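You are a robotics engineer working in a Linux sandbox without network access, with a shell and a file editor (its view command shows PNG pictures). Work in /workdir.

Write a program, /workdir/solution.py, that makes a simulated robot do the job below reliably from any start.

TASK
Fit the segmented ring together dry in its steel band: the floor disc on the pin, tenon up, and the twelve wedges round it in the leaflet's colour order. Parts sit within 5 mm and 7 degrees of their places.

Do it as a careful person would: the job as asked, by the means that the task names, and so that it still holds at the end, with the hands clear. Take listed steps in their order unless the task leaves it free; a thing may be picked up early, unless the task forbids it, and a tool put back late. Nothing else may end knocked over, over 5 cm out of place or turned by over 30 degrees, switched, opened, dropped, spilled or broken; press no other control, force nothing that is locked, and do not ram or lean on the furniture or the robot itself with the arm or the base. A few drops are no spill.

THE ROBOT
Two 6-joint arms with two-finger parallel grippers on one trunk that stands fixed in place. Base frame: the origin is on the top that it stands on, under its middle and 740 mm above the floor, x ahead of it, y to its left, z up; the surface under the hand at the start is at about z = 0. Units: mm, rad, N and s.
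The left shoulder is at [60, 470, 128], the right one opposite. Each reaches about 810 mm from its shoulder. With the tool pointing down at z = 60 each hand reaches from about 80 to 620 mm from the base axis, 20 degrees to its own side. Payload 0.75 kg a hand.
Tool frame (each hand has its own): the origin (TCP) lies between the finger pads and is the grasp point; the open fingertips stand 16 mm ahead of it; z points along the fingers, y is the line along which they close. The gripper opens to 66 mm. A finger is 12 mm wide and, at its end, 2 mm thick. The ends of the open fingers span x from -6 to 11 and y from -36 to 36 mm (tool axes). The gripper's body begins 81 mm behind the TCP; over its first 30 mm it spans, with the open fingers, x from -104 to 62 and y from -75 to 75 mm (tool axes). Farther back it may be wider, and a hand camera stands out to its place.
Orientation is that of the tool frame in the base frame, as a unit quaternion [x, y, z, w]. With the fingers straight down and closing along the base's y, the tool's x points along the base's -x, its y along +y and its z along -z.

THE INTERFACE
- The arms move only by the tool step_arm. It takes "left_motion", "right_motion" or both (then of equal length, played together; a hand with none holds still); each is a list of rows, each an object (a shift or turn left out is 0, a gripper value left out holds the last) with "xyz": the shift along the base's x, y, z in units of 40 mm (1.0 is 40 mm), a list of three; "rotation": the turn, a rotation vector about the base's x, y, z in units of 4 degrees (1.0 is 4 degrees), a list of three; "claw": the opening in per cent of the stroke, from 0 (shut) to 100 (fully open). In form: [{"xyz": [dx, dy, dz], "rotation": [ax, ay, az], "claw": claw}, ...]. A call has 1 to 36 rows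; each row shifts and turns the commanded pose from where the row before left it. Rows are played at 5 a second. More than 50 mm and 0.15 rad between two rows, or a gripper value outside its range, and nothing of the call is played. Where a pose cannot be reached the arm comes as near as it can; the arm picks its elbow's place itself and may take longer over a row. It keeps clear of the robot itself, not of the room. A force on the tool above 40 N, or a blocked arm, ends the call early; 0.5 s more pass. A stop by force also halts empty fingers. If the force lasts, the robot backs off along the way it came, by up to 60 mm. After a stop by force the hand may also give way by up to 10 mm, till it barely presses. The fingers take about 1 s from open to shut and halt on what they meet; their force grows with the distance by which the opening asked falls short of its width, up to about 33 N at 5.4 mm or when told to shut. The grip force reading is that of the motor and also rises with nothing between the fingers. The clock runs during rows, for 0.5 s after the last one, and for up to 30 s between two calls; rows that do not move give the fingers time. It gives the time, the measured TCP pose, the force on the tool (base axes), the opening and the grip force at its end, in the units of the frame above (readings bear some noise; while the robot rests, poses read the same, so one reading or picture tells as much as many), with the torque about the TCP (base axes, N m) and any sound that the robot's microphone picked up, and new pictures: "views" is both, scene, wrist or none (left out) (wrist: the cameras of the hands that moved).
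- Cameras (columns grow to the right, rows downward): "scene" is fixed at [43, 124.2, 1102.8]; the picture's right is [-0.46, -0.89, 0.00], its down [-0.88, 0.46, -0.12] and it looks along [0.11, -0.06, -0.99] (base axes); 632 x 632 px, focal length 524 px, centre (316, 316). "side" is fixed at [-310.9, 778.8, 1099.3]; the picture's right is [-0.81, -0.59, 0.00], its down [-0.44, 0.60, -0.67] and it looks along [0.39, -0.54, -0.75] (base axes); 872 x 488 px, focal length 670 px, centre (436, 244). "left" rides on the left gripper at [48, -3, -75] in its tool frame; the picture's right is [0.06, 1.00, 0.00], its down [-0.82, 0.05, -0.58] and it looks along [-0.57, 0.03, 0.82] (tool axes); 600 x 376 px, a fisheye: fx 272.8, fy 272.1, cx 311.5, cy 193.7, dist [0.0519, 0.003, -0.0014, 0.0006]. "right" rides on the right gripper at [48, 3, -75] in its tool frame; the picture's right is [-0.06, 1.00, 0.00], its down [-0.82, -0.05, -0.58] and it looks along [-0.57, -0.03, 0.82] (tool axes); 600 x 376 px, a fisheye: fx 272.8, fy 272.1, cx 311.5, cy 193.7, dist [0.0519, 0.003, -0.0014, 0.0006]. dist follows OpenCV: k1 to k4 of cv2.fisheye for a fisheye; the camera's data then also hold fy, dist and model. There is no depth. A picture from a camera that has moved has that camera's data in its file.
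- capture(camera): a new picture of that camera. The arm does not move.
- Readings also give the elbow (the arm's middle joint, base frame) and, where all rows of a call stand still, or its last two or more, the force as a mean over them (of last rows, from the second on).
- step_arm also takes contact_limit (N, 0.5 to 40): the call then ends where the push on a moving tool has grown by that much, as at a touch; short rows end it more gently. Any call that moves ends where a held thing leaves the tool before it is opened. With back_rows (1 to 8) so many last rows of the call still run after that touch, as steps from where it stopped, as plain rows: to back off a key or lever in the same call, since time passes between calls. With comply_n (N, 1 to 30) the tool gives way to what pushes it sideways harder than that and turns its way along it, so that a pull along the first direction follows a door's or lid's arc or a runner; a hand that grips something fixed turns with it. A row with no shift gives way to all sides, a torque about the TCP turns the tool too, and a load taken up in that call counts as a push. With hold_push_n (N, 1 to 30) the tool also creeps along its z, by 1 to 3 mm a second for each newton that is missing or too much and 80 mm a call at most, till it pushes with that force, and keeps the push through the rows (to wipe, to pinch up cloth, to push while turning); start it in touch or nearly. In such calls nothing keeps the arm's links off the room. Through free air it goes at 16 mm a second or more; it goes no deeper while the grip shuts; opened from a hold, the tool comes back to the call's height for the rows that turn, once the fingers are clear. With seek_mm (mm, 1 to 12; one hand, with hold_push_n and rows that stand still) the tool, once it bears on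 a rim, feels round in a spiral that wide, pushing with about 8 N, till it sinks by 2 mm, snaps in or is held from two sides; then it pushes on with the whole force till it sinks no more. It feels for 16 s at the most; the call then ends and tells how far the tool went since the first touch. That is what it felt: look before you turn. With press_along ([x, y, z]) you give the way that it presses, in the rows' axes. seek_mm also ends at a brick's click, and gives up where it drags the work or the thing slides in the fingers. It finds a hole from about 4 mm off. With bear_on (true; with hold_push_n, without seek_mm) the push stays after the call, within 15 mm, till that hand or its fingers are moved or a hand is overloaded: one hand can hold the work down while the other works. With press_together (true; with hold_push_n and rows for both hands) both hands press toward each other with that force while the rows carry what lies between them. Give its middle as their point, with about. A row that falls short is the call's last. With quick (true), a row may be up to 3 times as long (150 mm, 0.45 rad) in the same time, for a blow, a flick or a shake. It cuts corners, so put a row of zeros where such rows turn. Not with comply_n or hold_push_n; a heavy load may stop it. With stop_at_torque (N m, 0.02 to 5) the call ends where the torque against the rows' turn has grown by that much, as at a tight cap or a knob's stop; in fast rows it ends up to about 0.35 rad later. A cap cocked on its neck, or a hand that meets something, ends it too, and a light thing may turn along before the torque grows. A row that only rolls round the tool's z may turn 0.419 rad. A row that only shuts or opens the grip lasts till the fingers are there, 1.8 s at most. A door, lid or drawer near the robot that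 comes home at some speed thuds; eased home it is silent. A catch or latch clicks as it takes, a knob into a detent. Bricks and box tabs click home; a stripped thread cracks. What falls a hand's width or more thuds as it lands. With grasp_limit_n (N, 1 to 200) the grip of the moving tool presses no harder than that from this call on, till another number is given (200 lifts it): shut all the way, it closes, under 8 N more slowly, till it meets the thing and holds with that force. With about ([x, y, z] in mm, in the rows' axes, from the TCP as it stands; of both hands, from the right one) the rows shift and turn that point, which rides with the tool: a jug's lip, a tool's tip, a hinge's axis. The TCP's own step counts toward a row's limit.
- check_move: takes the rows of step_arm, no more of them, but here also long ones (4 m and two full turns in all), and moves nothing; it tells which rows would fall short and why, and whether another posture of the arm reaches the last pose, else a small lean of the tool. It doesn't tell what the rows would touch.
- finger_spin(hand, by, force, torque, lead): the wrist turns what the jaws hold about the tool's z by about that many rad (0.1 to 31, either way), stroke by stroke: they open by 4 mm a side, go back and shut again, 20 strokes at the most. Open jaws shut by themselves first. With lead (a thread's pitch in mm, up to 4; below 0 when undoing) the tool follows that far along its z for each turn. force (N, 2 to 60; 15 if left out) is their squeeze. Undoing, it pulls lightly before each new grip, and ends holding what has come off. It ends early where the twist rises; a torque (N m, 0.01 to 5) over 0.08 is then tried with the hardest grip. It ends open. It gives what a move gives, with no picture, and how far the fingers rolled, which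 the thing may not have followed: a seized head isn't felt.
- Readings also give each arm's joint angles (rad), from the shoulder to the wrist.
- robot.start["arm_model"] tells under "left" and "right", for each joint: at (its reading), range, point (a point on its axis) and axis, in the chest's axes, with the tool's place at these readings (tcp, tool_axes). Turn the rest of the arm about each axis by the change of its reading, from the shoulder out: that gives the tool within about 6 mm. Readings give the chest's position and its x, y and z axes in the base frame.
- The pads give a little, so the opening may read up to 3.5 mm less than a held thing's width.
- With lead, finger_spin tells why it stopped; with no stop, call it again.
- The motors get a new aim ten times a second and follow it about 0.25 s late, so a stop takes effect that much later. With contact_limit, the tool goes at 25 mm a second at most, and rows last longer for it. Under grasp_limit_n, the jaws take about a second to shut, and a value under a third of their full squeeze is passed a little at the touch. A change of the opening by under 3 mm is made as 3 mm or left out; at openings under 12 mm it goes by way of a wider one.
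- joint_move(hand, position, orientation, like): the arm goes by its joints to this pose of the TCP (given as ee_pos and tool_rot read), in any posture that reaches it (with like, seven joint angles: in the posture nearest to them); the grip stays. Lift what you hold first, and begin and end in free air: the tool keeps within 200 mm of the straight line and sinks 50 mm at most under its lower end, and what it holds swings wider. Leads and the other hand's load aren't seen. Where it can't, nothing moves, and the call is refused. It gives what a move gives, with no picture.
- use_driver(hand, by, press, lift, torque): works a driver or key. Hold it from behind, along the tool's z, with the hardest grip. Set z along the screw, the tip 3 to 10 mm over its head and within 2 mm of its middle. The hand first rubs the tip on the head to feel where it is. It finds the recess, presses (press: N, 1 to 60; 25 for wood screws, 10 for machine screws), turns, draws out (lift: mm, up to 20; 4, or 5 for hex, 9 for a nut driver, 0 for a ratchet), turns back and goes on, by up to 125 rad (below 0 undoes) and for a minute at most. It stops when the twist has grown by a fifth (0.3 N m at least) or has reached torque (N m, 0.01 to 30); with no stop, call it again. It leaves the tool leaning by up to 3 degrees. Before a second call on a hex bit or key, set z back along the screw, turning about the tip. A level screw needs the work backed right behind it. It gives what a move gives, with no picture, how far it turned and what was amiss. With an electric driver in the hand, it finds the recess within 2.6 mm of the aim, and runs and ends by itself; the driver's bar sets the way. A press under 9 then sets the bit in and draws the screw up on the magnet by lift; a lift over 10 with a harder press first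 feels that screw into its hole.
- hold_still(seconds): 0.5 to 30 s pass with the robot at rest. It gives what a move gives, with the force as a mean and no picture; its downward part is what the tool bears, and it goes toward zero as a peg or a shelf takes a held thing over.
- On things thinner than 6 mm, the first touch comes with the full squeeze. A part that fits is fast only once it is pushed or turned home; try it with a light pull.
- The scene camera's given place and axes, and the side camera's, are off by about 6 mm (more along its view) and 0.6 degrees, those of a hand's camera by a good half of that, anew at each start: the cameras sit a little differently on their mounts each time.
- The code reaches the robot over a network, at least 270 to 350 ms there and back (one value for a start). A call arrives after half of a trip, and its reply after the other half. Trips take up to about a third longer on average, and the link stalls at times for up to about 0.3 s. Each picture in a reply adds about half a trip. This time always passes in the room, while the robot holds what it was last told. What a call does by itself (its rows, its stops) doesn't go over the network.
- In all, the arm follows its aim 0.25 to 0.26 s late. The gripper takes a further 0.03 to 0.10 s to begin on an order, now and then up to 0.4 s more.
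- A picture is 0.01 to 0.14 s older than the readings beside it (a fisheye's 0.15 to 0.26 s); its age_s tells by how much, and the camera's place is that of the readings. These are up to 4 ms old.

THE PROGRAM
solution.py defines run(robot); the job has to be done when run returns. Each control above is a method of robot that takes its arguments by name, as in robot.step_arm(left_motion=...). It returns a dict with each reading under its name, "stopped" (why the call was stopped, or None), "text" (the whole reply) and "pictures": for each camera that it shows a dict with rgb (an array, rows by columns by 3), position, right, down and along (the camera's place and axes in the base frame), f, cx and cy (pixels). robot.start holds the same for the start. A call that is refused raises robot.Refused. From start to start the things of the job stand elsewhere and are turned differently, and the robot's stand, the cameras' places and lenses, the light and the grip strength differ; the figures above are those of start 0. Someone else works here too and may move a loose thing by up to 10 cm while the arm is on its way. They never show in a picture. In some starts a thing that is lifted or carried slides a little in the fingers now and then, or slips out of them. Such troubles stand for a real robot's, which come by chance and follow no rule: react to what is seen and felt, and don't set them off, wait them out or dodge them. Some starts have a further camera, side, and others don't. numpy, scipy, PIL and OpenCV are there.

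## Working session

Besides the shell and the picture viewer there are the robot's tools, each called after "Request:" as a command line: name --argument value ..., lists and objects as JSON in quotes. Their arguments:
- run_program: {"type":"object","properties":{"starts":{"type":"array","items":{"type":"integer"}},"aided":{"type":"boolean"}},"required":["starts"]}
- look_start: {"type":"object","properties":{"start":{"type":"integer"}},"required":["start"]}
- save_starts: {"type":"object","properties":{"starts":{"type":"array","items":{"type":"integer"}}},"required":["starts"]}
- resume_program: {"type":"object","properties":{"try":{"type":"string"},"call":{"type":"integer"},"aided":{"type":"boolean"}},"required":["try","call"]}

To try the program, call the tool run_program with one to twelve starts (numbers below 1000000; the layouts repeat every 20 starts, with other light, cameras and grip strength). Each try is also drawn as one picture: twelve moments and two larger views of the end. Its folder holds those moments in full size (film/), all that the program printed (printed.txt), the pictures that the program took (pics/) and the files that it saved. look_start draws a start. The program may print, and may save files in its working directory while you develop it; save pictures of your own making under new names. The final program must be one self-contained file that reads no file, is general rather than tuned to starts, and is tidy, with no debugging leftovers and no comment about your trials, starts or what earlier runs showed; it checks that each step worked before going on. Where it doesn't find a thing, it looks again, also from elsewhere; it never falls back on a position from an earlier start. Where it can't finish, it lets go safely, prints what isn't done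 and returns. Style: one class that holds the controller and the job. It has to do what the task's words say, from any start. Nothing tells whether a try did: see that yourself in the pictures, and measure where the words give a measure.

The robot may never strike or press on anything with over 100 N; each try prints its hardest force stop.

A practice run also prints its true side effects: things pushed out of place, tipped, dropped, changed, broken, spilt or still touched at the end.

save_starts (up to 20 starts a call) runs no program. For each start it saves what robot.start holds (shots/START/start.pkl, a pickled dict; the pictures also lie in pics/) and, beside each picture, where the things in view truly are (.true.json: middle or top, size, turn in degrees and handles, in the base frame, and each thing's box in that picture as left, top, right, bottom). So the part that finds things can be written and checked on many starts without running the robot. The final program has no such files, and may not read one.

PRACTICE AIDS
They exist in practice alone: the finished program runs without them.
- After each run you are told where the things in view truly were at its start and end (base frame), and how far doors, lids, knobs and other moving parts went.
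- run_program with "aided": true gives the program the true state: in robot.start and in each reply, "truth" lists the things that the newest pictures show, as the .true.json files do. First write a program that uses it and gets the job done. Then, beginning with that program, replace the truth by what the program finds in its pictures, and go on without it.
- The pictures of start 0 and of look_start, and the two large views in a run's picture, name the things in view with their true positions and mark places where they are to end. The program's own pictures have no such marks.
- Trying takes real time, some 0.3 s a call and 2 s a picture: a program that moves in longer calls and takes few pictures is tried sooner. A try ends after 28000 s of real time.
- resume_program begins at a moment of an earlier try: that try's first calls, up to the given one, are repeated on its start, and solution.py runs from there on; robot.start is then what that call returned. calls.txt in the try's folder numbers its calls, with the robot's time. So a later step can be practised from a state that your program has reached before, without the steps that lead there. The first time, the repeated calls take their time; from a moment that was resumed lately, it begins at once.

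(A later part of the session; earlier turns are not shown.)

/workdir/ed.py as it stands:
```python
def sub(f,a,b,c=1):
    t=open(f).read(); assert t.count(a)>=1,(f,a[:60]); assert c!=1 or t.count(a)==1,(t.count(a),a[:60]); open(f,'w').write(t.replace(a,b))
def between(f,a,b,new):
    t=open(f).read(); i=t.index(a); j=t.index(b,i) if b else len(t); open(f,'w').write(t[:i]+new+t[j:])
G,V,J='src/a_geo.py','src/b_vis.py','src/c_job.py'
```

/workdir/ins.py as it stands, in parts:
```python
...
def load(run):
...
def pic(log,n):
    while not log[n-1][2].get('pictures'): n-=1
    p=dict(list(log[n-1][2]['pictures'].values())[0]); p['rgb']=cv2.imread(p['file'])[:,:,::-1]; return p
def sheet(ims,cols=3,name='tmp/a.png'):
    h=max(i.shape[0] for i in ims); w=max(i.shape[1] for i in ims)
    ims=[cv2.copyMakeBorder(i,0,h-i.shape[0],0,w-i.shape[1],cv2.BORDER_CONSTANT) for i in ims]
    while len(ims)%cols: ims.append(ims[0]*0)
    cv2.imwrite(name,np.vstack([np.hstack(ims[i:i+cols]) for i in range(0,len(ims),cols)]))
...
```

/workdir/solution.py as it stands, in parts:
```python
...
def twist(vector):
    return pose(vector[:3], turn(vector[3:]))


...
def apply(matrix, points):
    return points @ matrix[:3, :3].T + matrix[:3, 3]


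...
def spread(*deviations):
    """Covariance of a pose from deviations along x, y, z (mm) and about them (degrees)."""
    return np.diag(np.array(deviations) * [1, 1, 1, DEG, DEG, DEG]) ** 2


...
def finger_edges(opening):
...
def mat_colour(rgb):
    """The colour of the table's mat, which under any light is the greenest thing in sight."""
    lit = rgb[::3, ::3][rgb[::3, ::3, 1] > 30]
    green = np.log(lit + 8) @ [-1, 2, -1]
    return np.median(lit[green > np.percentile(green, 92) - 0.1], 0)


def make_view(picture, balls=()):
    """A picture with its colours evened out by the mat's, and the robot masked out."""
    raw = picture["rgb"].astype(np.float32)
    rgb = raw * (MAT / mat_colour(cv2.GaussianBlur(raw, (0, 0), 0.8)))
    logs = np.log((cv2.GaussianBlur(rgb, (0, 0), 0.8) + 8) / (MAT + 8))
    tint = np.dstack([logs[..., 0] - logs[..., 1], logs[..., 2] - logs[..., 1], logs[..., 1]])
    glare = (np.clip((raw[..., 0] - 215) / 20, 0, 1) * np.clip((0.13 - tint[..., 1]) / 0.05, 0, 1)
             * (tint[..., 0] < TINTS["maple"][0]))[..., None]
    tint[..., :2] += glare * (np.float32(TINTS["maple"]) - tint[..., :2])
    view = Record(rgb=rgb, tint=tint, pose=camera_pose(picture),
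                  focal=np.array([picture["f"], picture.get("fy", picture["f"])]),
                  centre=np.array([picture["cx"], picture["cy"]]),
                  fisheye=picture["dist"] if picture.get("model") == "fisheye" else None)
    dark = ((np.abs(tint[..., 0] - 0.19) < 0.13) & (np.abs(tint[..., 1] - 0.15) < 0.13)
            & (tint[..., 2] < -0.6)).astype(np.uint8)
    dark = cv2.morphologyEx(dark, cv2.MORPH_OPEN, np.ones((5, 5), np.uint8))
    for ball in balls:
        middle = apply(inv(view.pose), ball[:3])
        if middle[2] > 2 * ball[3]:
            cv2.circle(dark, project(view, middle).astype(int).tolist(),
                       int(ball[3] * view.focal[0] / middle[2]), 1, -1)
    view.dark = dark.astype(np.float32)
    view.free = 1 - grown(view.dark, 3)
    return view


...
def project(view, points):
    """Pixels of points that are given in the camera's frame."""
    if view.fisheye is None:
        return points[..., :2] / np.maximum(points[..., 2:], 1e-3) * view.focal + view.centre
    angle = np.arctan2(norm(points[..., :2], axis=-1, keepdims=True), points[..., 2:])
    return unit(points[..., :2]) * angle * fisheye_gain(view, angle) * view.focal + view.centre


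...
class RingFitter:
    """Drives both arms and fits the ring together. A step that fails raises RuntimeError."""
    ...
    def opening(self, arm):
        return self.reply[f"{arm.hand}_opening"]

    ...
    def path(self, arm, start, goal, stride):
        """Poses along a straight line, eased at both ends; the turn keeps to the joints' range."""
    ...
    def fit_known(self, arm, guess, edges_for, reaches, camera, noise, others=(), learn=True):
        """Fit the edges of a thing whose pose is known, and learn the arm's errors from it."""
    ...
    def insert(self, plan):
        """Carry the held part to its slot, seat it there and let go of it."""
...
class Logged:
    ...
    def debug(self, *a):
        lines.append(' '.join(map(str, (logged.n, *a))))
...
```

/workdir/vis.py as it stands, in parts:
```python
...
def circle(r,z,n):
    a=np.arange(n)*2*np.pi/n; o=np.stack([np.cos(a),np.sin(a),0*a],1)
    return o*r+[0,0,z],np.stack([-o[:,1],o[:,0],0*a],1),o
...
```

```bash
cd /workdir && cat ins.py && cat src/z_debug.py && cat build.py && sed -n 1,30p runs/014_start18/debug.txt && sed -n 1,40p runs/014_start18/calls.txt && ls runs/014_start18 runs/014_start18/pics | head -40
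```

```text
import pickle,glob,os,sys,cv2,numpy as np
def load(run):
    run=glob.glob(f'runs/{run}*')[0] if not os.path.isdir(run) else run
    st,log=pickle.load(open(f'{run}/log.pkl','rb'))[:2]
    files={}
    for f in sorted(glob.glob(f'{run}/pics/*.png'),key=lambda f:int(os.path.basename(f).split('_')[0])):
        n,c=os.path.basename(f)[:-4].split('_')
        if int(n): files.setdefault(c,[]).append(f)
    for name,kw,r in log:
        for c,p in r.get('pictures',{}).items(): p['file']=files[c].pop(0)
    return st,log
def pic(log,n):
    while not log[n-1][2].get('pictures'): n-=1
    p=dict(list(log[n-1][2]['pictures'].values())[0]); p['rgb']=cv2.imread(p['file'])[:,:,::-1]; return p
def sheet(ims,cols=3,name='tmp/a.png'):
    h=max(i.shape[0] for i in ims); w=max(i.shape[1] for i in ims)
    ims=[cv2.copyMakeBorder(i,0,h-i.shape[0],0,w-i.shape[1],cv2.BORDER_CONSTANT) for i in ims]
    while len(ims)%cols: ims.append(ims[0]*0)
    cv2.imwrite(name,np.vstack([np.hstack(ims[i:i+cols]) for i in range(0,len(ims),cols)]))
if __name__=='__main__':
    st,log=load(sys.argv[1]); ims=[]
    for n in sys.argv[2:]:
        im=pic(log,int(n))['rgb'][:,:,::-1].copy(); cv2.putText(im,n,(5,20),0,.6,(0,255,255),2); ims.append(im)
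    sheet(ims,min(3,len(ims)))


DROP = 0.0


class Logged:
    def __init__(self, robot):
        self.robot, self.start, self.Refused, self.log, self.n = robot, robot.start, robot.Refused, [], 0
        self.rng = np.random.default_rng(int(abs(robot.start['left_ee_pos'][0] * 10 + robot.start['right_ee_pos'][1] * 1000)))
        self.part, self.due, self.drops, self.job = None, None, 0, None
    def real(self, name, **kw):
        r = getattr(self.robot, name)(**kw)
        self.n += 1
        self.log.append((name, kw, {k: ({c: {a: b for a, b in p.items() if a != 'rgb'} for c, p in v.items()} if k == 'pictures' else v) for k, v in r.items()}))
        return r
    def step_arm(self, **kw):
        key = [k for k in kw if k.endswith('_motion')][0]
        arm = [a for a in self.job.arms if a.hand == key[:-7]][0]
        caller = [f.name for f in __import__('traceback').extract_stack()]
        if DROP and arm.held is not None and 'insert' in caller and 'travel' in caller and self.drops < 4 and self.rng.random() < (0.8 if arm.held.kind == "disc" and self.drops < 2 else DROP) and len(kw[key]) > 8:
            self.drops += 1
            n = len(kw[key]); cut = int(self.rng.uniform(2, n - 2))
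            rows = [dict(r) for r in kw[key][:cut + 2]]
            rows[cut - 1]['claw'] = 100
            self.real('step_arm', **{key: rows + [{}] * 3})
            r = dict(self.real('step_arm', **{key: [{'xyz': [0, 0, 0.3]}] * 2 + [{'claw': 0}] + [{}] * 5}))
            r['stopped'] = 'test drop'
            return r
        return self.real('step_arm', **kw)
    def __getattr__(self, name):
        return lambda **kw: self.real(name, **kw)


def run(robot):
    import pickle, traceback, time, copy
    np.set_printoptions(precision=1, suppress=True, linewidth=200, legacy='1.25')
    logged = Logged(robot)
    lines, states = [], {}
    def debug(self, *a):
        lines.append(' '.join(map(str, (logged.n, *a))))
    RingFitter.debug = debug
    look_for = RingFitter.look_for
    def logged_look_for(self, arm, part):
        states[logged.n] = copy.deepcopy((arm.hand, arm.view.pose, arm.jig, self.jig, vars(self.backdrop), [vars(p) for p in self.loose], {k: vars(p) for k, p in self.ring.items()}, vars(part), [p is part for p in self.loose]))
        return look_for(self, arm, part)
    RingFitter.look_for = logged_look_for
    misfit, inspect, tests = RingFitter.misfit, RingFitter.inspect, Record(n=0, slot=None)
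    def test_inspect(self):
        inspect(self)
        tests.n += 1
        tests.slot = int(logged.rng.integers(12)) if DROP and tests.n == 1 else None
        if DROP and tests.n == 2 and len(self.ring) == 13:
            self.loosen(int(logged.rng.integers(12)))
    RingFitter.inspect = test_inspect
    RingFitter.misfit = lambda self, slot: 1.0 if slot == tests.slot else misfit(self, slot)
    job = logged.job = RingFitter(logged)
    try:
        job.run()
    except Exception:
        lines.append(traceback.format_exc()); print(traceback.format_exc()[-600:])
    print('placed', len(job.ring), 'drops', logged.drops, 'cpu', round(time.process_time()))
    open('debug.txt', 'w').write('\n'.join(lines) + '\n')
    pickle.dump(({k: v for k, v in robot.start.items()}, logged.log, states), open('log.pkl', 'wb'))
import sys
text=''.join(open(f'src/{n}.py').read() for n in ('a_geo','b_vis','c_job'))
if 'final' in sys.argv:
    text=''.join(l for l in text.splitlines(True) if not l.rstrip().endswith('#D'))+'\n\ndef run(robot):\n    RingFitter(robot).run()\n'
else:
    text+=open('src/z_debug.py').read()
    if 'drop' in sys.argv: text=text.replace('DROP = 0.0','DROP = 0.2').replace('print(f"Setback: {trouble}")','"test drop" in str(trouble) or print(f"Setback: {trouble}")')
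open('solution.py','w').write(text); compile(text,'solution.py','exec'); print(len(text.splitlines()),'lines')
6 fingers 72 1.0 [-2.2  2.4 -1.6]
7 fingers 66 0.92 [-2.2  2.3 -1.7]
9  jig 383 0.94 [ 1.  -6.5  5.8  3.7  2.3  0.2]
11  jig 285 0.95 [-0.4 -0.2  0.5  0.2  0.  -0.1]
12  jig 235 0.98 [-0.1  0.8  1.6  0.5 -0.1 -0.3]
14  jig 241 0.93 [ 0.6  0.1  0.8 -0.  -0.2  0.1]
16  jig 289 0.94 [ 0.3 -0.3  0.6  0.1 -0.  -0. ]
17  jig 214 0.89 [-0.  -0.7  0.3 -0.  -0.   0. ]
18  jig 284 0.89 [-0.3  0.3 -1.   0.   0.1  0.1]
18 errors [19.9 15.1  0.5] [-0.2 -0.1  0.1  1.3  0.3  0.1 -3.6  2.1  1.2] [-2.2  2.1 -1.9]
21 fingers 21 0.29 [0. 0. 0.]
22 fingers 8 0.11 [0. 0. 0.]
24  jig 279 0.96 [-0.5  3.5  3.8 -0.6  0.9  1.3]
25  jig 235 0.93 [ 1.6 -2.7  0.1 -0.4  0.1  0.1]
26  jig 257 0.93 [ 1.8 -2.5  0.4 -0.5 -0.5 -0.1]
27  jig 233 0.92 [-0.6 -0.   0.  -0.2  0.2  0. ]
28  jig 245 0.97 [ 0.7  0.2  0.1  0.2 -0.2  0. ]
29  jig 248 0.98 [-0.   0.2  0.   0.1 -0.1 -0. ]
30  jig 241 0.92 [ 0.  -0.1 -0.   0.1 -0.   0. ]
30 errors [ 9.9 12.8 -0.4] [ 0.1 -0.1  0.  -0.   0.1  0.1 -0.7  0.2 -1.3] [ 1.4 -0.4  3.1]
33 survey [('d', 372.0, 357.0, 0.88), ('p', 229.0, 253.0, 0.75), ('p', 277.0, -178.0, 0.73), ('p', 364.0, -161.0, 0.73), ('w', 166.0, 363.0, 0.72), ('m', 501.0, 212.0, 0.71), ('w', 215.0, -48.0, 0.69), ('m', 450.0, 1.0, 0.69), ('w', 271.0, -111.0, 0.69), ('m', 431.0, -211.0, 0.68), ('m', 212.0, -251.0, 0.67), ('m', 181.0, -120.0, 0.66), ('m', 421.0, -99.0, 0.66)]
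33 PLAN disc disc left 1 0 () [372.2 359.3  29. ] [315.1  84.3  46.8]
35  locate disc 0.75 93 0.97 [372.1 354.3  12.3]
35 seen disc [372.1 354.3  12.3] 2.5 0 60.0 0.11406652291640262
36  near 24 89 0.99 [-1.3 -0.9 -0.6  0.   0.1 -0.3]
37  near 0 84 0.98 [ 0.5 -1.2 -0.1 -0.1  0.  -0.2]
40 gripped 42.5
40  held 76 0.97 [-0.1  0.3  0.6  0.   0.1 -0. ]
43 TROUBLE the left arm stopped: test drop
45  locate disc 0.67 65 0.0 [355.2 244.2  12.1]
1 0.2 s check_move
2 2.3 s step_arm
3 2.7 s check_move
4 4.4 s step_arm
5 4.8 s capture
6 7.0 s step_arm
7 9.5 s step_arm
8 10.1 s check_move
9 14.2 s step_arm
10 14.8 s check_move
11 18.3 s step_arm
12 22.1 s step_arm
13 22.7 s check_move
14 27.2 s step_arm
15 27.9 s check_move
16 32.5 s step_arm
17 36.3 s step_arm
18 41.3 s step_arm
19 41.9 s check_move
20 45.9 s step_arm
21 47.7 s step_arm
22 50.4 s step_arm
23 51.0 s check_move
24 54.7 s step_arm
25 58.5 s step_arm
26 62.3 s step_arm
27 67.0 s step_arm
28 72.0 s step_arm
29 75.7 s step_arm
30 80.7 s step_arm
31 81.6 s check_move
32 85.1 s step_arm
33 85.4 s capture
34 87.2 s check_move
35 93.7 s step_arm
36 95.8 s step_arm
37 97.9 s step_arm
38 100.4 s step_arm
39 100.8 s check_move
40 103.7 s step_arm
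runs/014_start18:
calls.txt
debug.txt
film
film.png
log.pkl
pics
printed.txt
solution.py

runs/014_start18/pics:
000_left.json
000_left.png
000_right.json
000_right.png
000_scene.json
000_scene.png
000_side.json
000_side.png
005_scene.json
005_scene.png
006_right.json
006_right.png
007_right.json
007_right.png
010_right.json
010_right.png
012_right.json
012_right.png
014_right.json
014_right.png
016_right.json
016_right.png
019_right.json
019_right.png
021_right.json
021_right.png
022_right.json
022_right.png
026_left.json
```

```bash
cd /workdir && cat > tmp/f1.py <<'EOF'
import sys,re,glob; sys.path.insert(0,'.')
import numpy as np, cv2
from ins import *
import solution as S
from numpy.linalg import inv
np.set_printoptions(precision=1,suppress=True,linewidth=200)
ims=[]
for run in sys.argv[1:]:
    st,log=load(run)
    d=glob.glob(f'runs/{run}*')[0] if not os.path.isdir(run) else run
    ns=[int(l.split()[0]) for l in open(d+'/debug.txt') if l.split()[1:2]==['fingers']]
    class R: start=st
    job=S.RingFitter(R); S.RingFitter.debug=lambda *a:None
    for k,n in enumerate(ns):
        r=log[n-1][2]; hand=list(r['pictures'])[0]; arm=[a for a in job.arms if a.hand==hand][0]
        p=pic(log,n); arm.view=S.make_view(p); job.reply=r
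        cam=lambda e: arm.mount@S.twist(e[12:])
        fit=job.fit_known(arm,np.eye(4),lambda eye:S.finger_edges(job.opening(arm)),(30,20,12,8,5,3) if k%2==0 else (12,6,3),cam,S.spread(.2,.2,.2,.05,.05,.05))
        print(run,hand,n,fit.count,round(fit.share,2),arm.errors[12:15],S.mat_colour(p['rgb'].astype(np.float32)))
        if hand=='left' and k%2==0:
            im=p['rgb'][:,:,::-1].copy(); im2=np.clip(arm.view.rgb[:,:,::-1],0,255).astype(np.uint8).copy(); im2[arm.view.dark>0]=(200,0,200)
            v=arm.view
            for e in S.finger_edges(job.opening(arm)):
                for q in S.project(v,S.apply(inv(cam(arm.errors)),e.points)): cv2.circle(im2,(int(q[0]),int(q[1])),1,(0,255,255),-1)
            ims+=[im,im2]
sheet(ims[:8],2)
EOF
python3 tmp/f1.py runs/014_start18 runs/014_start17 runs/011_start3 runs/011_start5
```

```text
runs/014_start18 right 6 72 1.0 [-2.2  2.4 -1.6] [117. 140. 102.]
runs/014_start18 right 7 66 0.92 [-2.2  2.3 -1.7] [112. 134.  98.]
runs/014_start18 left 21 7 0.1 [0. 0. 0.] [102. 120.  91.]
runs/014_start18 left 22 1 0.01 [0. 0. 0.] [103. 121.  92.]
runs/014_start17 right 6 60 0.83 [-2.1  2.4  5.8] [ 84. 142. 127.]
runs/014_start17 right 7 48 0.67 [-2.1  2.3  5.8] [ 82. 139. 124.]
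runs/014_start17 left 21 29 0.4 [0. 0. 0.] [107. 112.  82.]
runs/014_start17 left 22 26 0.36 [0. 0. 0.] [117. 123.  90.]
runs/011_start3 right 6 72 1.0 [ 3.1  2.6 -2.3] [141. 162. 131.]
runs/011_start3 right 7 63 0.88 [ 3.2  2.5 -2.3] [140. 160. 130.]
runs/011_start3 left 21 51 0.71 [-0.1 -0.8 -0.9] [144. 174. 152.]
runs/011_start3 left 22 38 0.53 [-0.2 -0.8 -0.9] [144. 174. 152.]
runs/011_start5 right 6 70 0.97 [-1.1  1.1  4.5] [145. 171. 130.]
runs/011_start5 right 7 70 0.97 [-1.   1.1  4.4] [153. 178. 136.]
runs/011_start5 left 20 35 0.49 [0. 0. 0.] [107. 133. 111.]
runs/011_start5 left 21 33 0.46 [0. 0. 0.] [111. 138. 115.]
```

View /workdir/tmp/a.png

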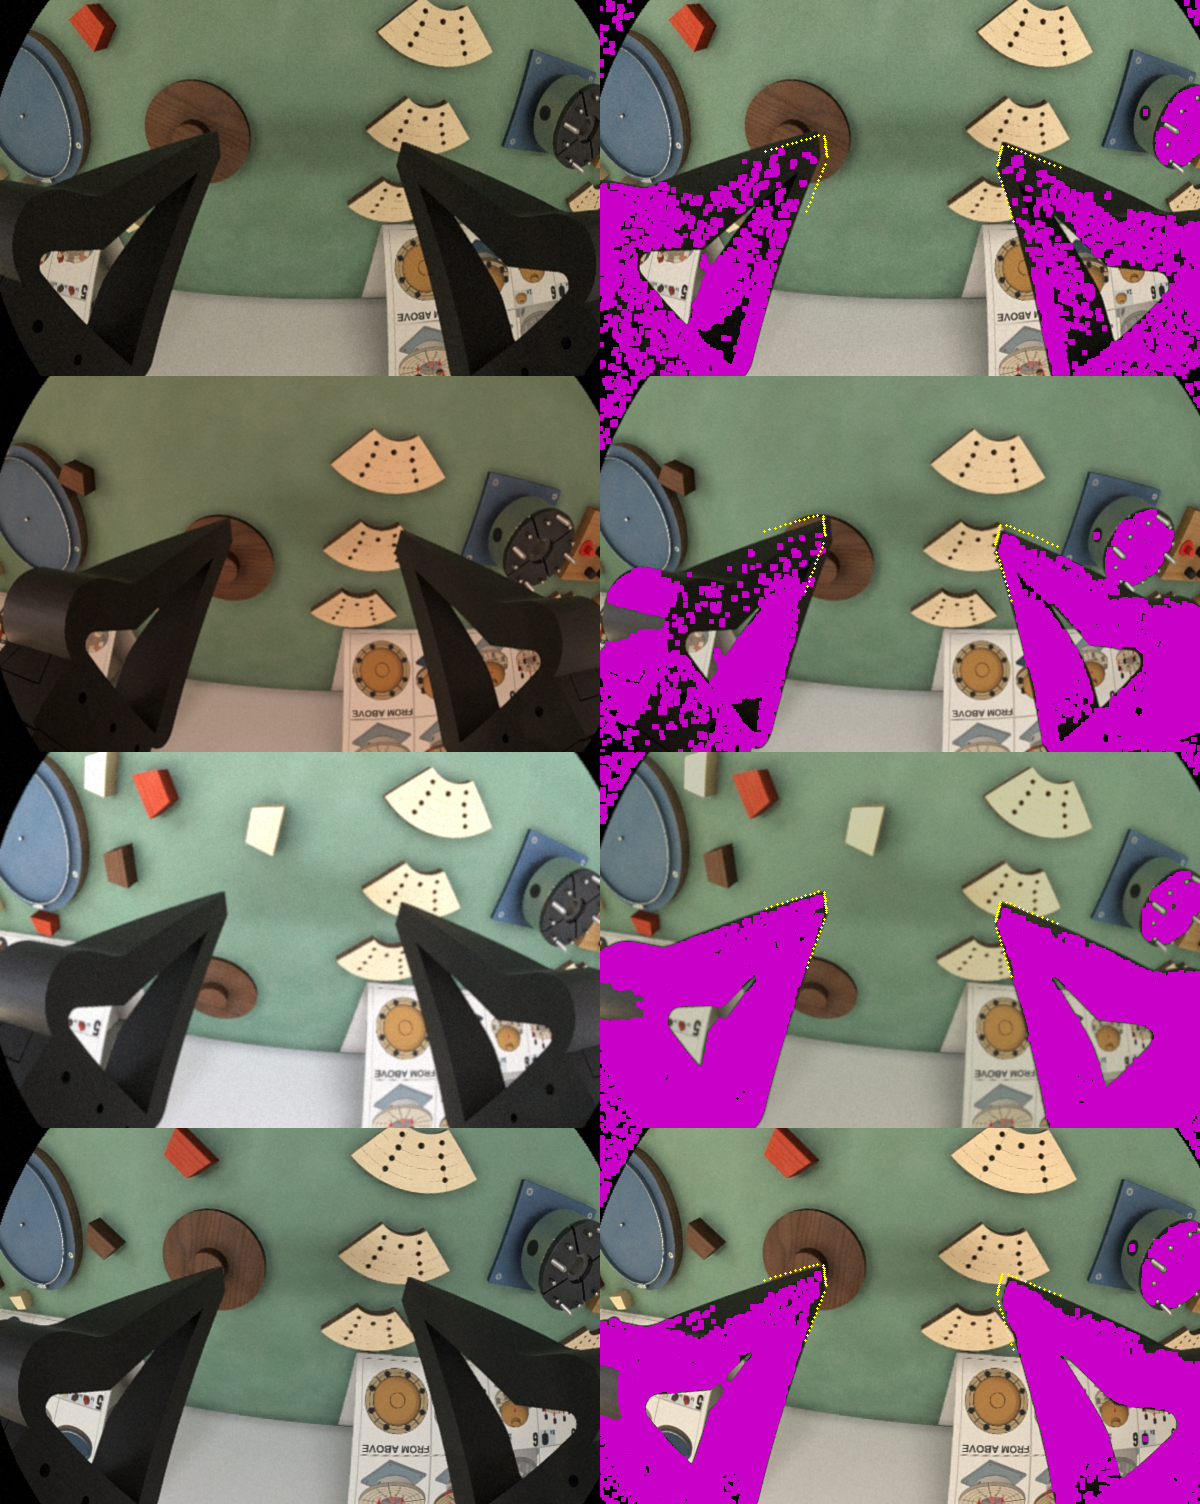

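```bash
cd /workdir && cat > tmp/f2.py <<'EOF'
import sys,re,glob; sys.path.insert(0,'.')
import numpy as np, cv2
from ins import *
import solution as S
from numpy.linalg import inv
np.set_printoptions(precision=2,suppress=True,linewidth=200)
for d in sorted(glob.glob('runs/01[0124]*')):
    st,log=load(d)
    ns=[int(l.split()[0]) for l in open(d+'/debug.txt') if l.split()[1:2]==['fingers']]
    for n in ns[::2]:
        p=pic(log,n); v=S.make_view(p)
        m=np.zeros(v.rgb.shape[:2],np.uint8)
        cv2.fillConvexPoly(m,np.array([[150,180],[205,160],[203,170],[140,200]]),1)
        cv2.fillConvexPoly(m,np.array([[470,195],[420,172],[422,182],[480,212]]),1)
        t=v.tint[m>0]; t=t[t[:,2]<-0.6]
        print(d[5:],n,len(t),*[np.percentile(t[:,i],[3,50,97]) for i in range(3)], round(v.dark[m>0].mean(),2))
EOF
python3 tmp/f2.py
```

```text
010_start10 6 1442 [0.13 0.17 0.23] [0.05 0.09 0.19] [-1.62 -1.45 -1.13] 0.98
010_start10 18 1454 [0.14 0.19 0.23] [0.04 0.07 0.1 ] [-1.31 -1.24 -1.04] 1.0
010_start4 6 1428 [0.14 0.19 0.23] [0.03 0.17 0.25] [-1.79 -1.28 -0.96] 0.96
010_start4 20 1454 [0.15 0.17 0.21] [0.04 0.08 0.12] [-1.43 -1.29 -1.07] 1.0
011_start0 6 1454 [0.12 0.18 0.22] [0.06 0.16 0.21] [-1.56 -1.23 -1.01] 1.0
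011_start0 21 1454 [0.14 0.17 0.2 ] [0.04 0.06 0.09] [-1.33 -1.25 -1.11] 1.0
011_start1 6 1454 [0.12 0.16 0.2 ] [0.08 0.12 0.19] [-1.61 -1.29 -1.09] 1.0
011_start1 18 1454 [0.18 0.21 0.24] [0.06 0.09 0.13] [-1.44 -1.33 -1.07] 1.0
011_start2 6 1454 [0.16 0.18 0.19] [0.11 0.19 0.21] [-1.42 -1.08 -0.97] 1.0
011_start2 21 1454 [0.12 0.19 0.21] [0.04 0.07 0.12] [-1.33 -1.23 -1.04] 0.99
011_start3 6 1454 [0.13 0.17 0.2 ] [0.05 0.12 0.21] [-1.47 -1.32 -1.08] 1.0
011_start3 21 1454 [0.13 0.17 0.2 ] [0.04 0.07 0.12] [-1.36 -1.23 -1.08] 1.0
011_start5 6 1429 [0.12 0.17 0.21] [0.05 0.13 0.24] [-1.72 -1.38 -1.06] 0.97
011_start5 20 1454 [0.16 0.19 0.23] [0.02 0.07 0.12] [-1.43 -1.3  -1.16] 0.97
011_start6 6 1447 [0.1  0.14 0.21] [0.05 0.1  0.23] [-1.8  -1.38 -1.13] 0.98
011_start6 20 1454 [0.15 0.19 0.22] [0.04 0.07 0.1 ] [-2.1  -1.29 -1.19] 1.0
012_start11 6 1415 [0.13 0.18 0.2 ] [0.07 0.15 0.2 ] [-1.31 -1.05 -0.95] 0.96
012_start11 19 1447 [0.18 0.22 0.24] [0.07 0.1  0.16] [-1.9  -1.25 -0.98] 0.99
012_start13 6 1345 [0.04 0.17 0.22] [0.03 0.1  0.23] [-1.76 -1.38 -1.06] 0.88
012_start13 19 1454 [0.17 0.2  0.23] [0.03 0.07 0.11] [-1.35 -1.25 -1.11] 1.0
012_start6 6 1447 [0.11 0.14 0.21] [0.05 0.1  0.23] [-1.8  -1.38 -1.13] 0.98
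012_start6 20 1454 [0.15 0.19 0.22] [0.04 0.07 0.1 ] [-2.1  -1.29 -1.19] 1.0
012_start7 6 1454 [0.11 0.15 0.17] [0.08 0.14 0.17] [-1.33 -1.22 -1.  ] 1.0
012_start7 19 1454 [0.16 0.2  0.24] [0.04 0.08 0.11] [-1.42 -1.3  -1.08] 0.99
012_start8 6 1408 [0.14 0.19 0.24] [0.09 0.18 0.24] [-1.8  -1.17 -1.  ] 0.96
012_start8 21 1454 [0.18 0.2  0.23] [0.04 0.08 0.11] [-1.36 -1.28 -1.13] 1.0
012_start9 6 1269 [0.07 0.14 0.21] [0.04 0.15 0.2 ] [-1.3  -1.05 -0.81] 0.83
012_start9 19 1454 [0.16 0.19 0.23] [0.04 0.08 0.12] [-1.45 -1.31 -1.05] 1.0
014_start14 6 1454 [0.15 0.18 0.23] [0.08 0.16 0.21] [-1.83 -1.11 -0.89] 1.0
014_start14 19 1454 [0.18 0.21 0.24] [0.07 0.09 0.12] [-1.27 -1.16 -1.05] 1.0
014_start15 6 1449 [0.13 0.19 0.23] [0.04 0.1  0.22] [-1.75 -1.3  -1.09] 0.98
014_start15 18 1454 [0.12 0.17 0.21] [0.06 0.08 0.09] [-1.29 -1.08 -1.02] 1.0
014_start16 6 1454 [0.13 0.16 0.21] [0.1  0.17 0.24] [-1.73 -1.31 -1.  ] 1.0
014_start16 19 1454 [0.09 0.14 0.23] [0.02 0.05 0.09] [-1.26 -1.15 -1.06] 0.95
014_start17 6 1453 [0.01 0.09 0.16] [0.1  0.16 0.27] [-1.74 -1.36 -1.03] 0.58
014_start17 21 1454 [0.13 0.18 0.27] [-0.01  0.04  0.09] [-1.49 -1.21 -1.12] 0.54
014_start18 6 1400 [0.09 0.19 0.22] [0.05 0.15 0.2 ] [-1.84 -1.34 -1.09] 0.94
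014_start18 21 1454 [0.16 0.21 0.26] [-0.02  0.05  0.11] [-1.48 -1.36 -1.25] 0.54
014_start19 6 1454 [0.15 0.18 0.21] [0.06 0.11 0.2 ] [-1.66 -1.33 -1.16] 1.0
014_start19 20 1454 [0.16 0.2  0.24] [0.03 0.08 0.12] [-1.39 -1.25 -1.07] 0.97
014_start8 6 1408 [0.14 0.19 0.24] [0.09 0.18 0.24] [-1.8  -1.17 -1.  ] 0.96
014_start8 21 1454 [0.18 0.21 0.23] [0.04 0.08 0.11] [-1.36 -1.28 -1.13] 1.0
014_start9 6 1268 [0.07 0.14 0.21] [0.04 0.15 0.2 ] [-1.3  -1.05 -0.81] 0.83
014_start9 19 1454 [0.16 0.19 0.23] [0.04 0.08 0.12] [-1.45 -1.31 -1.05] 1.0
```

```bash
cd /workdir && cat > tmp/e.py <<'EOF'
from ed import *
sub(V,'''    dark = ((np.abs(tint[..., 0] - 0.19) < 0.13) & (np.abs(tint[..., 1] - 0.15) < 0.13)
            & (tint[..., 2] < -0.6)).astype(np.uint8)
    dark = cv2.morphologyEx(dark, cv2.MORPH_OPEN, np.ones((5, 5), np.uint8))
''','''    red, blue, level = np.moveaxis(tint, 2, 0)
    grey = (np.abs(red - 0.19) < 0.13) & (np.abs(blue - 0.15) < 0.13) & (level < -0.6)
    black = (red < 0.3) & (blue < 0.3) & (level < -1)
    dark = cv2.morphologyEx((grey | black).astype(np.uint8), cv2.MORPH_OPEN, np.ones((5, 5)))
''')
EOF
PYTHONPATH=. python3 tmp/e.py && python3 build.py && python3 tmp/f1.py runs/014_start18 runs/014_start17 runs/011_start3 runs/011_start5 runs/011_start0 runs/011_start6 runs/014_start16 runs/012_start13 runs/014_start15 && cat > tmp/f3.py <<'EOF'
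import sys,re,glob; sys.path.insert(0,'.')
import numpy as np, cv2
from ins import *
import solution as S
ims=[]
for d in sys.argv[1:]:
    st,log=load(d)
    L=open(d+'/debug.txt').read().splitlines()
    ns=[int(l.split()[0]) for l in L if ' seen walnut' in l or ' seen disc' in l]
    ms=[]
    for n in ns[:3]:
        m=[int(l.split()[0]) for l in L if l.split()[1]=='miss' and int(l.split()[0])>n]
        ms.append(m[1])
    for n in ms:
        p=pic(log,n); v=S.make_view(p)
        im2=np.clip(v.rgb[:,:,::-1]*1.4,0,255).astype(np.uint8).copy(); im2[v.dark>0]=(200,0,200); ims.append(im2)
sheet(ims,3)
EOF
python3 tmp/f3.py runs/014_start18 runs/014_start17 runs/014_start14 runs/014_start15
```

```text
1794 lines
runs/014_start18 right 6 72 1.0 [-2.2  2.4 -1.6] [117. 140. 102.]
runs/014_start18 right 7 68 0.94 [-2.2  2.3 -1.7] [112. 134.  98.]
runs/014_start18 left 21 65 0.9 [1.4 0.7 3.7] [102. 120.  91.]
runs/014_start18 left 22 56 0.78 [1.4 0.6 3.6] [103. 121.  92.]
runs/014_start17 right 6 66 0.92 [-2.1  2.4  5.8] [ 84. 142. 127.]
runs/014_start17 right 7 52 0.72 [-2.1  2.3  5.8] [ 82. 139. 124.]
runs/014_start17 left 21 68 0.94 [-1.2 -1.1 -4.3] [107. 112.  82.]
runs/014_start17 left 22 56 0.78 [-1.2 -1.2 -4.2] [117. 123.  90.]
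runs/011_start3 right 6 72 1.0 [ 3.1  2.6 -2.3] [141. 162. 131.]
runs/011_start3 right 7 63 0.88 [ 3.2  2.5 -2.3] [140. 160. 130.]
runs/011_start3 left 21 57 0.79 [-0.1 -0.8 -0.9] [144. 174. 152.]
runs/011_start3 left 22 42 0.58 [-0.2 -0.9 -0.9] [144. 174. 152.]
runs/011_start5 right 6 71 0.99 [-1.1  1.1  4.5] [145. 171. 130.]
runs/011_start5 right 7 70 0.97 [-1.   1.1  4.4] [153. 178. 136.]
runs/011_start5 left 20 66 0.92 [-0.6 -1.5  3.6] [107. 133. 111.]
runs/011_start5 left 21 53 0.74 [-0.6 -1.6  3.5] [111. 138. 115.]
runs/011_start0 right 6 71 0.99 [-0.5  2.1 -1.7] [159. 184. 141.]
runs/011_start0 right 7 69 0.96 [-0.5  2.  -1.7] [151. 175. 133.]
runs/011_start0 left 21 55 0.76 [ 2.4  1.5 -3.4] [140. 171. 140.]
runs/011_start0 left 22 47 0.65 [ 2.5  1.4 -3.3] [137. 167. 136.]
runs/011_start6 right 6 72 1.0 [-0.8  2.2  6.7] [133. 158. 126.]
runs/011_start6 right 7 70 0.97 [-0.8  2.1  6.8] [149. 176. 142.]
runs/011_start6 left 20 56 0.78 [ 5.4  2.3 -1. ] [143. 164. 140.]
runs/011_start6 left 21 53 0.74 [ 5.3  2.3 -1. ] [137. 157. 133.]
runs/014_start16 right 6 71 0.99 [-0.9  1.2 -0.9] [109. 135. 105.]
runs/014_start16 right 7 71 0.99 [-1.   1.2 -1. ] [122. 150. 118.]
runs/014_start16 left 19 65 0.9 [-1.2 -4.5 -0.3] [104. 128. 100.]
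runs/014_start16 left 20 59 0.82 [-1.4 -4.6 -0.3] [ 95. 117.  91.]
runs/012_start13 right 6 69 0.96 [2.8 6.  2.8] [150. 171. 128.]
runs/012_start13 right 7 70 0.97 [2.9 6.  2.7] [133. 152. 113.]
runs/012_start13 left 19 70 0.97 [-0.4 -0.4  7.6] [114. 138. 109.]
runs/012_start13 left 20 66 0.92 [-0.7 -0.5  7.5] [116. 139. 111.]
runs/014_start15 right 6 71 0.99 [0.7 0.4 5.4] [159. 168. 125.]
runs/014_start15 right 7 70 0.97 [0.6 0.4 5.3] [160. 167. 125.]
runs/014_start15 left 18 70 0.97 [-0.3 -2.1 -3.9] [128. 155. 133.]
runs/014_start15 left 19 69 0.96 [-0.4 -2.2 -4. ] [134. 162. 138.]
```

View /workdir/tmp/a.png

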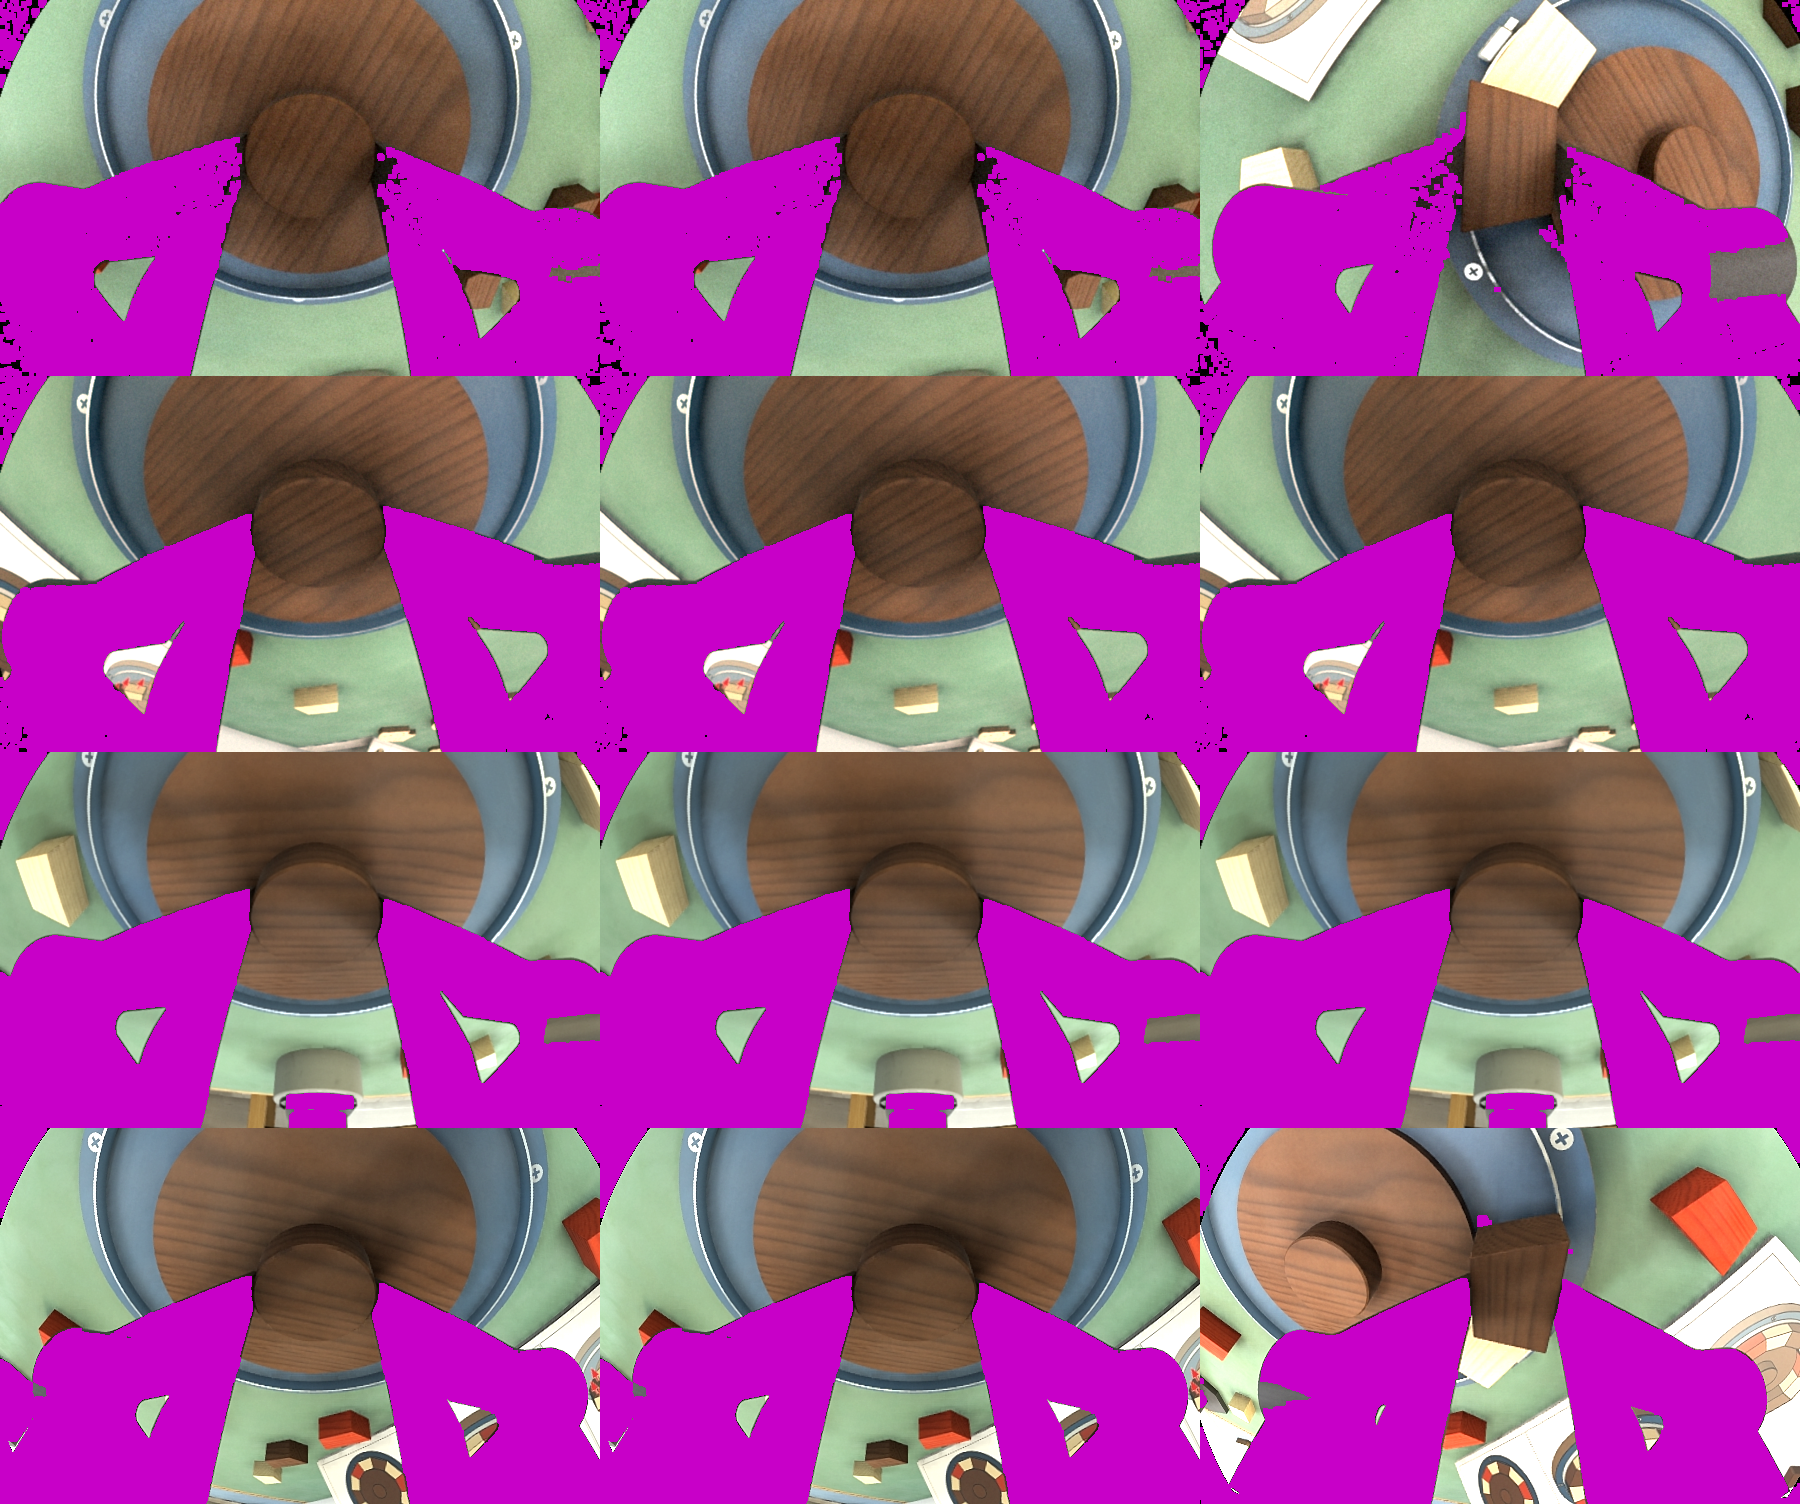

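```bash
cd /workdir && cat t_scene.py | head -60; (time python3 t_scene.py scene) 2>&1 | tail -30
```

```text
import pickle,json,time,sys
from solution import *
np.set_printoptions(precision=1,suppress=True,linewidth=200,legacy='1.25')
RingFitter.debug=lambda s,*a:None
plates=pickle.load(open('tmp/plates.pkl','rb'))
class Rb:
    def capture(s,camera): return s.start
for i in [*range(20),*range(100,160)]:
  for cam in sys.argv[1:]:
    s=pickle.load(open(f'shots/{i}/start.pkl','rb')); rb=Rb(); rb.start=s
    J=RingFitter(rb); J.arm_balls=lambda:()
    J.views_of_table=lambda:[J.fixed_view(cam)]
    try: J.find_jig()
    except RuntimeError as e: print(i,cam,e); continue
    J.survey('disc')
    T=[t for t in json.load(open(f'shots/{i}/pics/000_{cam}.true.json'))['things'] if 'wedge' in t['name'] or 'floor disc' in t['name']]
    sh=J.jig[:2,3]-plates[i%20][0]; good=[];fp=[]
    for p in J.loose:
        d=[norm(p.pose[:2,3]-sh-t['centre'][:2]) for t in T]; k=int(np.argmin(d))
        if d[k]<30 and p.kind in T[k]['name']: good.append((p.score,d[k]))
        else: fp.append((p.kind,*p.pose[:2,3].round(),round(float(p.score),2)))
    good=np.array(good); yaw=yaw_of(J.jig)/DEG
    flag=abs(yaw)>3 or fp or len(T)-len(good)>3 or norm(sh)>30
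    if flag or i in(17,122): print(i,cam,'yaw',round(yaw,1),'sh',sh,f'{len(good)}/{len(T)}','score',np.percentile(good[:,0],[0,50])*100,'wall',round(J.backdrop.wall),round(J.backdrop.front.min()),fp)
13 scene yaw 0.0 sh [11.3  3. ] 11/13 score [44.9 72.7] wall 712 507 [('walnut', 462.0, 249.0, 0.41)]
15 scene yaw -119.0 sh [-8.3 -1.9] 11/13 score [41.4 75.1] wall 742 542 [('maple', 469.0, -23.0, 0.48)]
17 scene yaw -0.5 sh [ 10.  -14.2] 10/13 score [59.5 74.8] wall 710 485 []
19 scene yaw -0.5 sh [-5.8  1.6] 12/13 score [58. 64.] wall 745 470 [('walnut', 488.0, 372.0, 0.47)]
101 scene yaw -120.0 sh [-13.1  13.4] 12/13 score [60.9 76.7] wall 707 462 []
102 scene yaw -0.5 sh [-9.3 11.6] 13/13 score [52.3 73.7] wall 741 536 [('maple', 282.0, -232.0, 0.45)]
103 scene yaw -139.0 sh [5.2 6.9] 13/13 score [54.8 67. ] wall 702 497 []
107 scene yaw -170.5 sh [-9.4 -0.1] 12/13 score [61.9 77.2] wall 677 467 []
112 scene yaw -120.0 sh [-8.3 13.4] 11/13 score [52.7 72.4] wall 677 467 []
114 scene the jig and the leaflet are not in sight
115 scene yaw 0.0 sh [-3.8 -9.1] 9/13 score [43.1 75.6] wall 747 472 [('walnut', 432.0, 229.0, 0.49)]
117 scene yaw -1.5 sh [12. -1.] 10/13 score [51.3 74. ] wall 697 487 [('walnut', 395.0, 369.0, 0.41)]
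119 scene yaw -120.5 sh [17.9 -6.9] 11/13 score [54.9 65.8] wall 769 574 [('maple', -32.0, 93.0, 0.42)]
121 scene the jig and the leaflet are not in sight
122 scene yaw 0.5 sh [-7.9  0.4] 10/13 score [54.3 68. ] wall 677 467 []
125 scene yaw -120.5 sh [-12.2   2.9] 10/13 score [47.  76.8] wall 683 488 []
126 scene yaw -0.5 sh [13.   8.1] 10/13 score [54.6 75.1] wall 684 439 [('walnut', 446.0, 418.0, 0.51), ('walnut', 494.0, 346.0, 0.42)]
127 scene the jig and the leaflet are not in sight
132 scene yaw -120.0 sh [ -3.1 -11.8] 10/13 score [44.8 74.6] wall 719 473 [('maple', 486.0, -130.0, 0.43), ('walnut', 395.0, 322.0, 0.42)]
140 scene yaw -120.0 sh [9.7 1.1] 13/13 score [45.  68.8] wall 639 498 []
141 scene the jig and the leaflet are not in sight
145 scene yaw -120.0 sh [7.7 2.7] 10/13 score [48.3 76.7] wall 708 433 []
149 scene yaw -120.0 sh [ -0.7 -19.6] 12/13 score [43.1 74.4] wall 744 544 [('maple', 175.0, -301.0, 0.41)]
155 scene yaw 1.0 sh [  7.7 -14.4] 12/13 score [41.7 75.7] wall 693 483 [('maple', 457.0, -101.0, 0.4)]
156 scene yaw 0.0 sh [-0.6  5.7] 12/13 score [48.5 72.7] wall 651 376 [('walnut', 381.0, 358.0, 0.43)]
159 scene yaw 0.5 sh [-6.9 10.2] 11/13 score [61.9 74. ] wall 744 469 [('walnut', 408.0, 440.0, 0.45)]

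real	0m53.924s
user	0m53.138s
sys	0m0.918s
```

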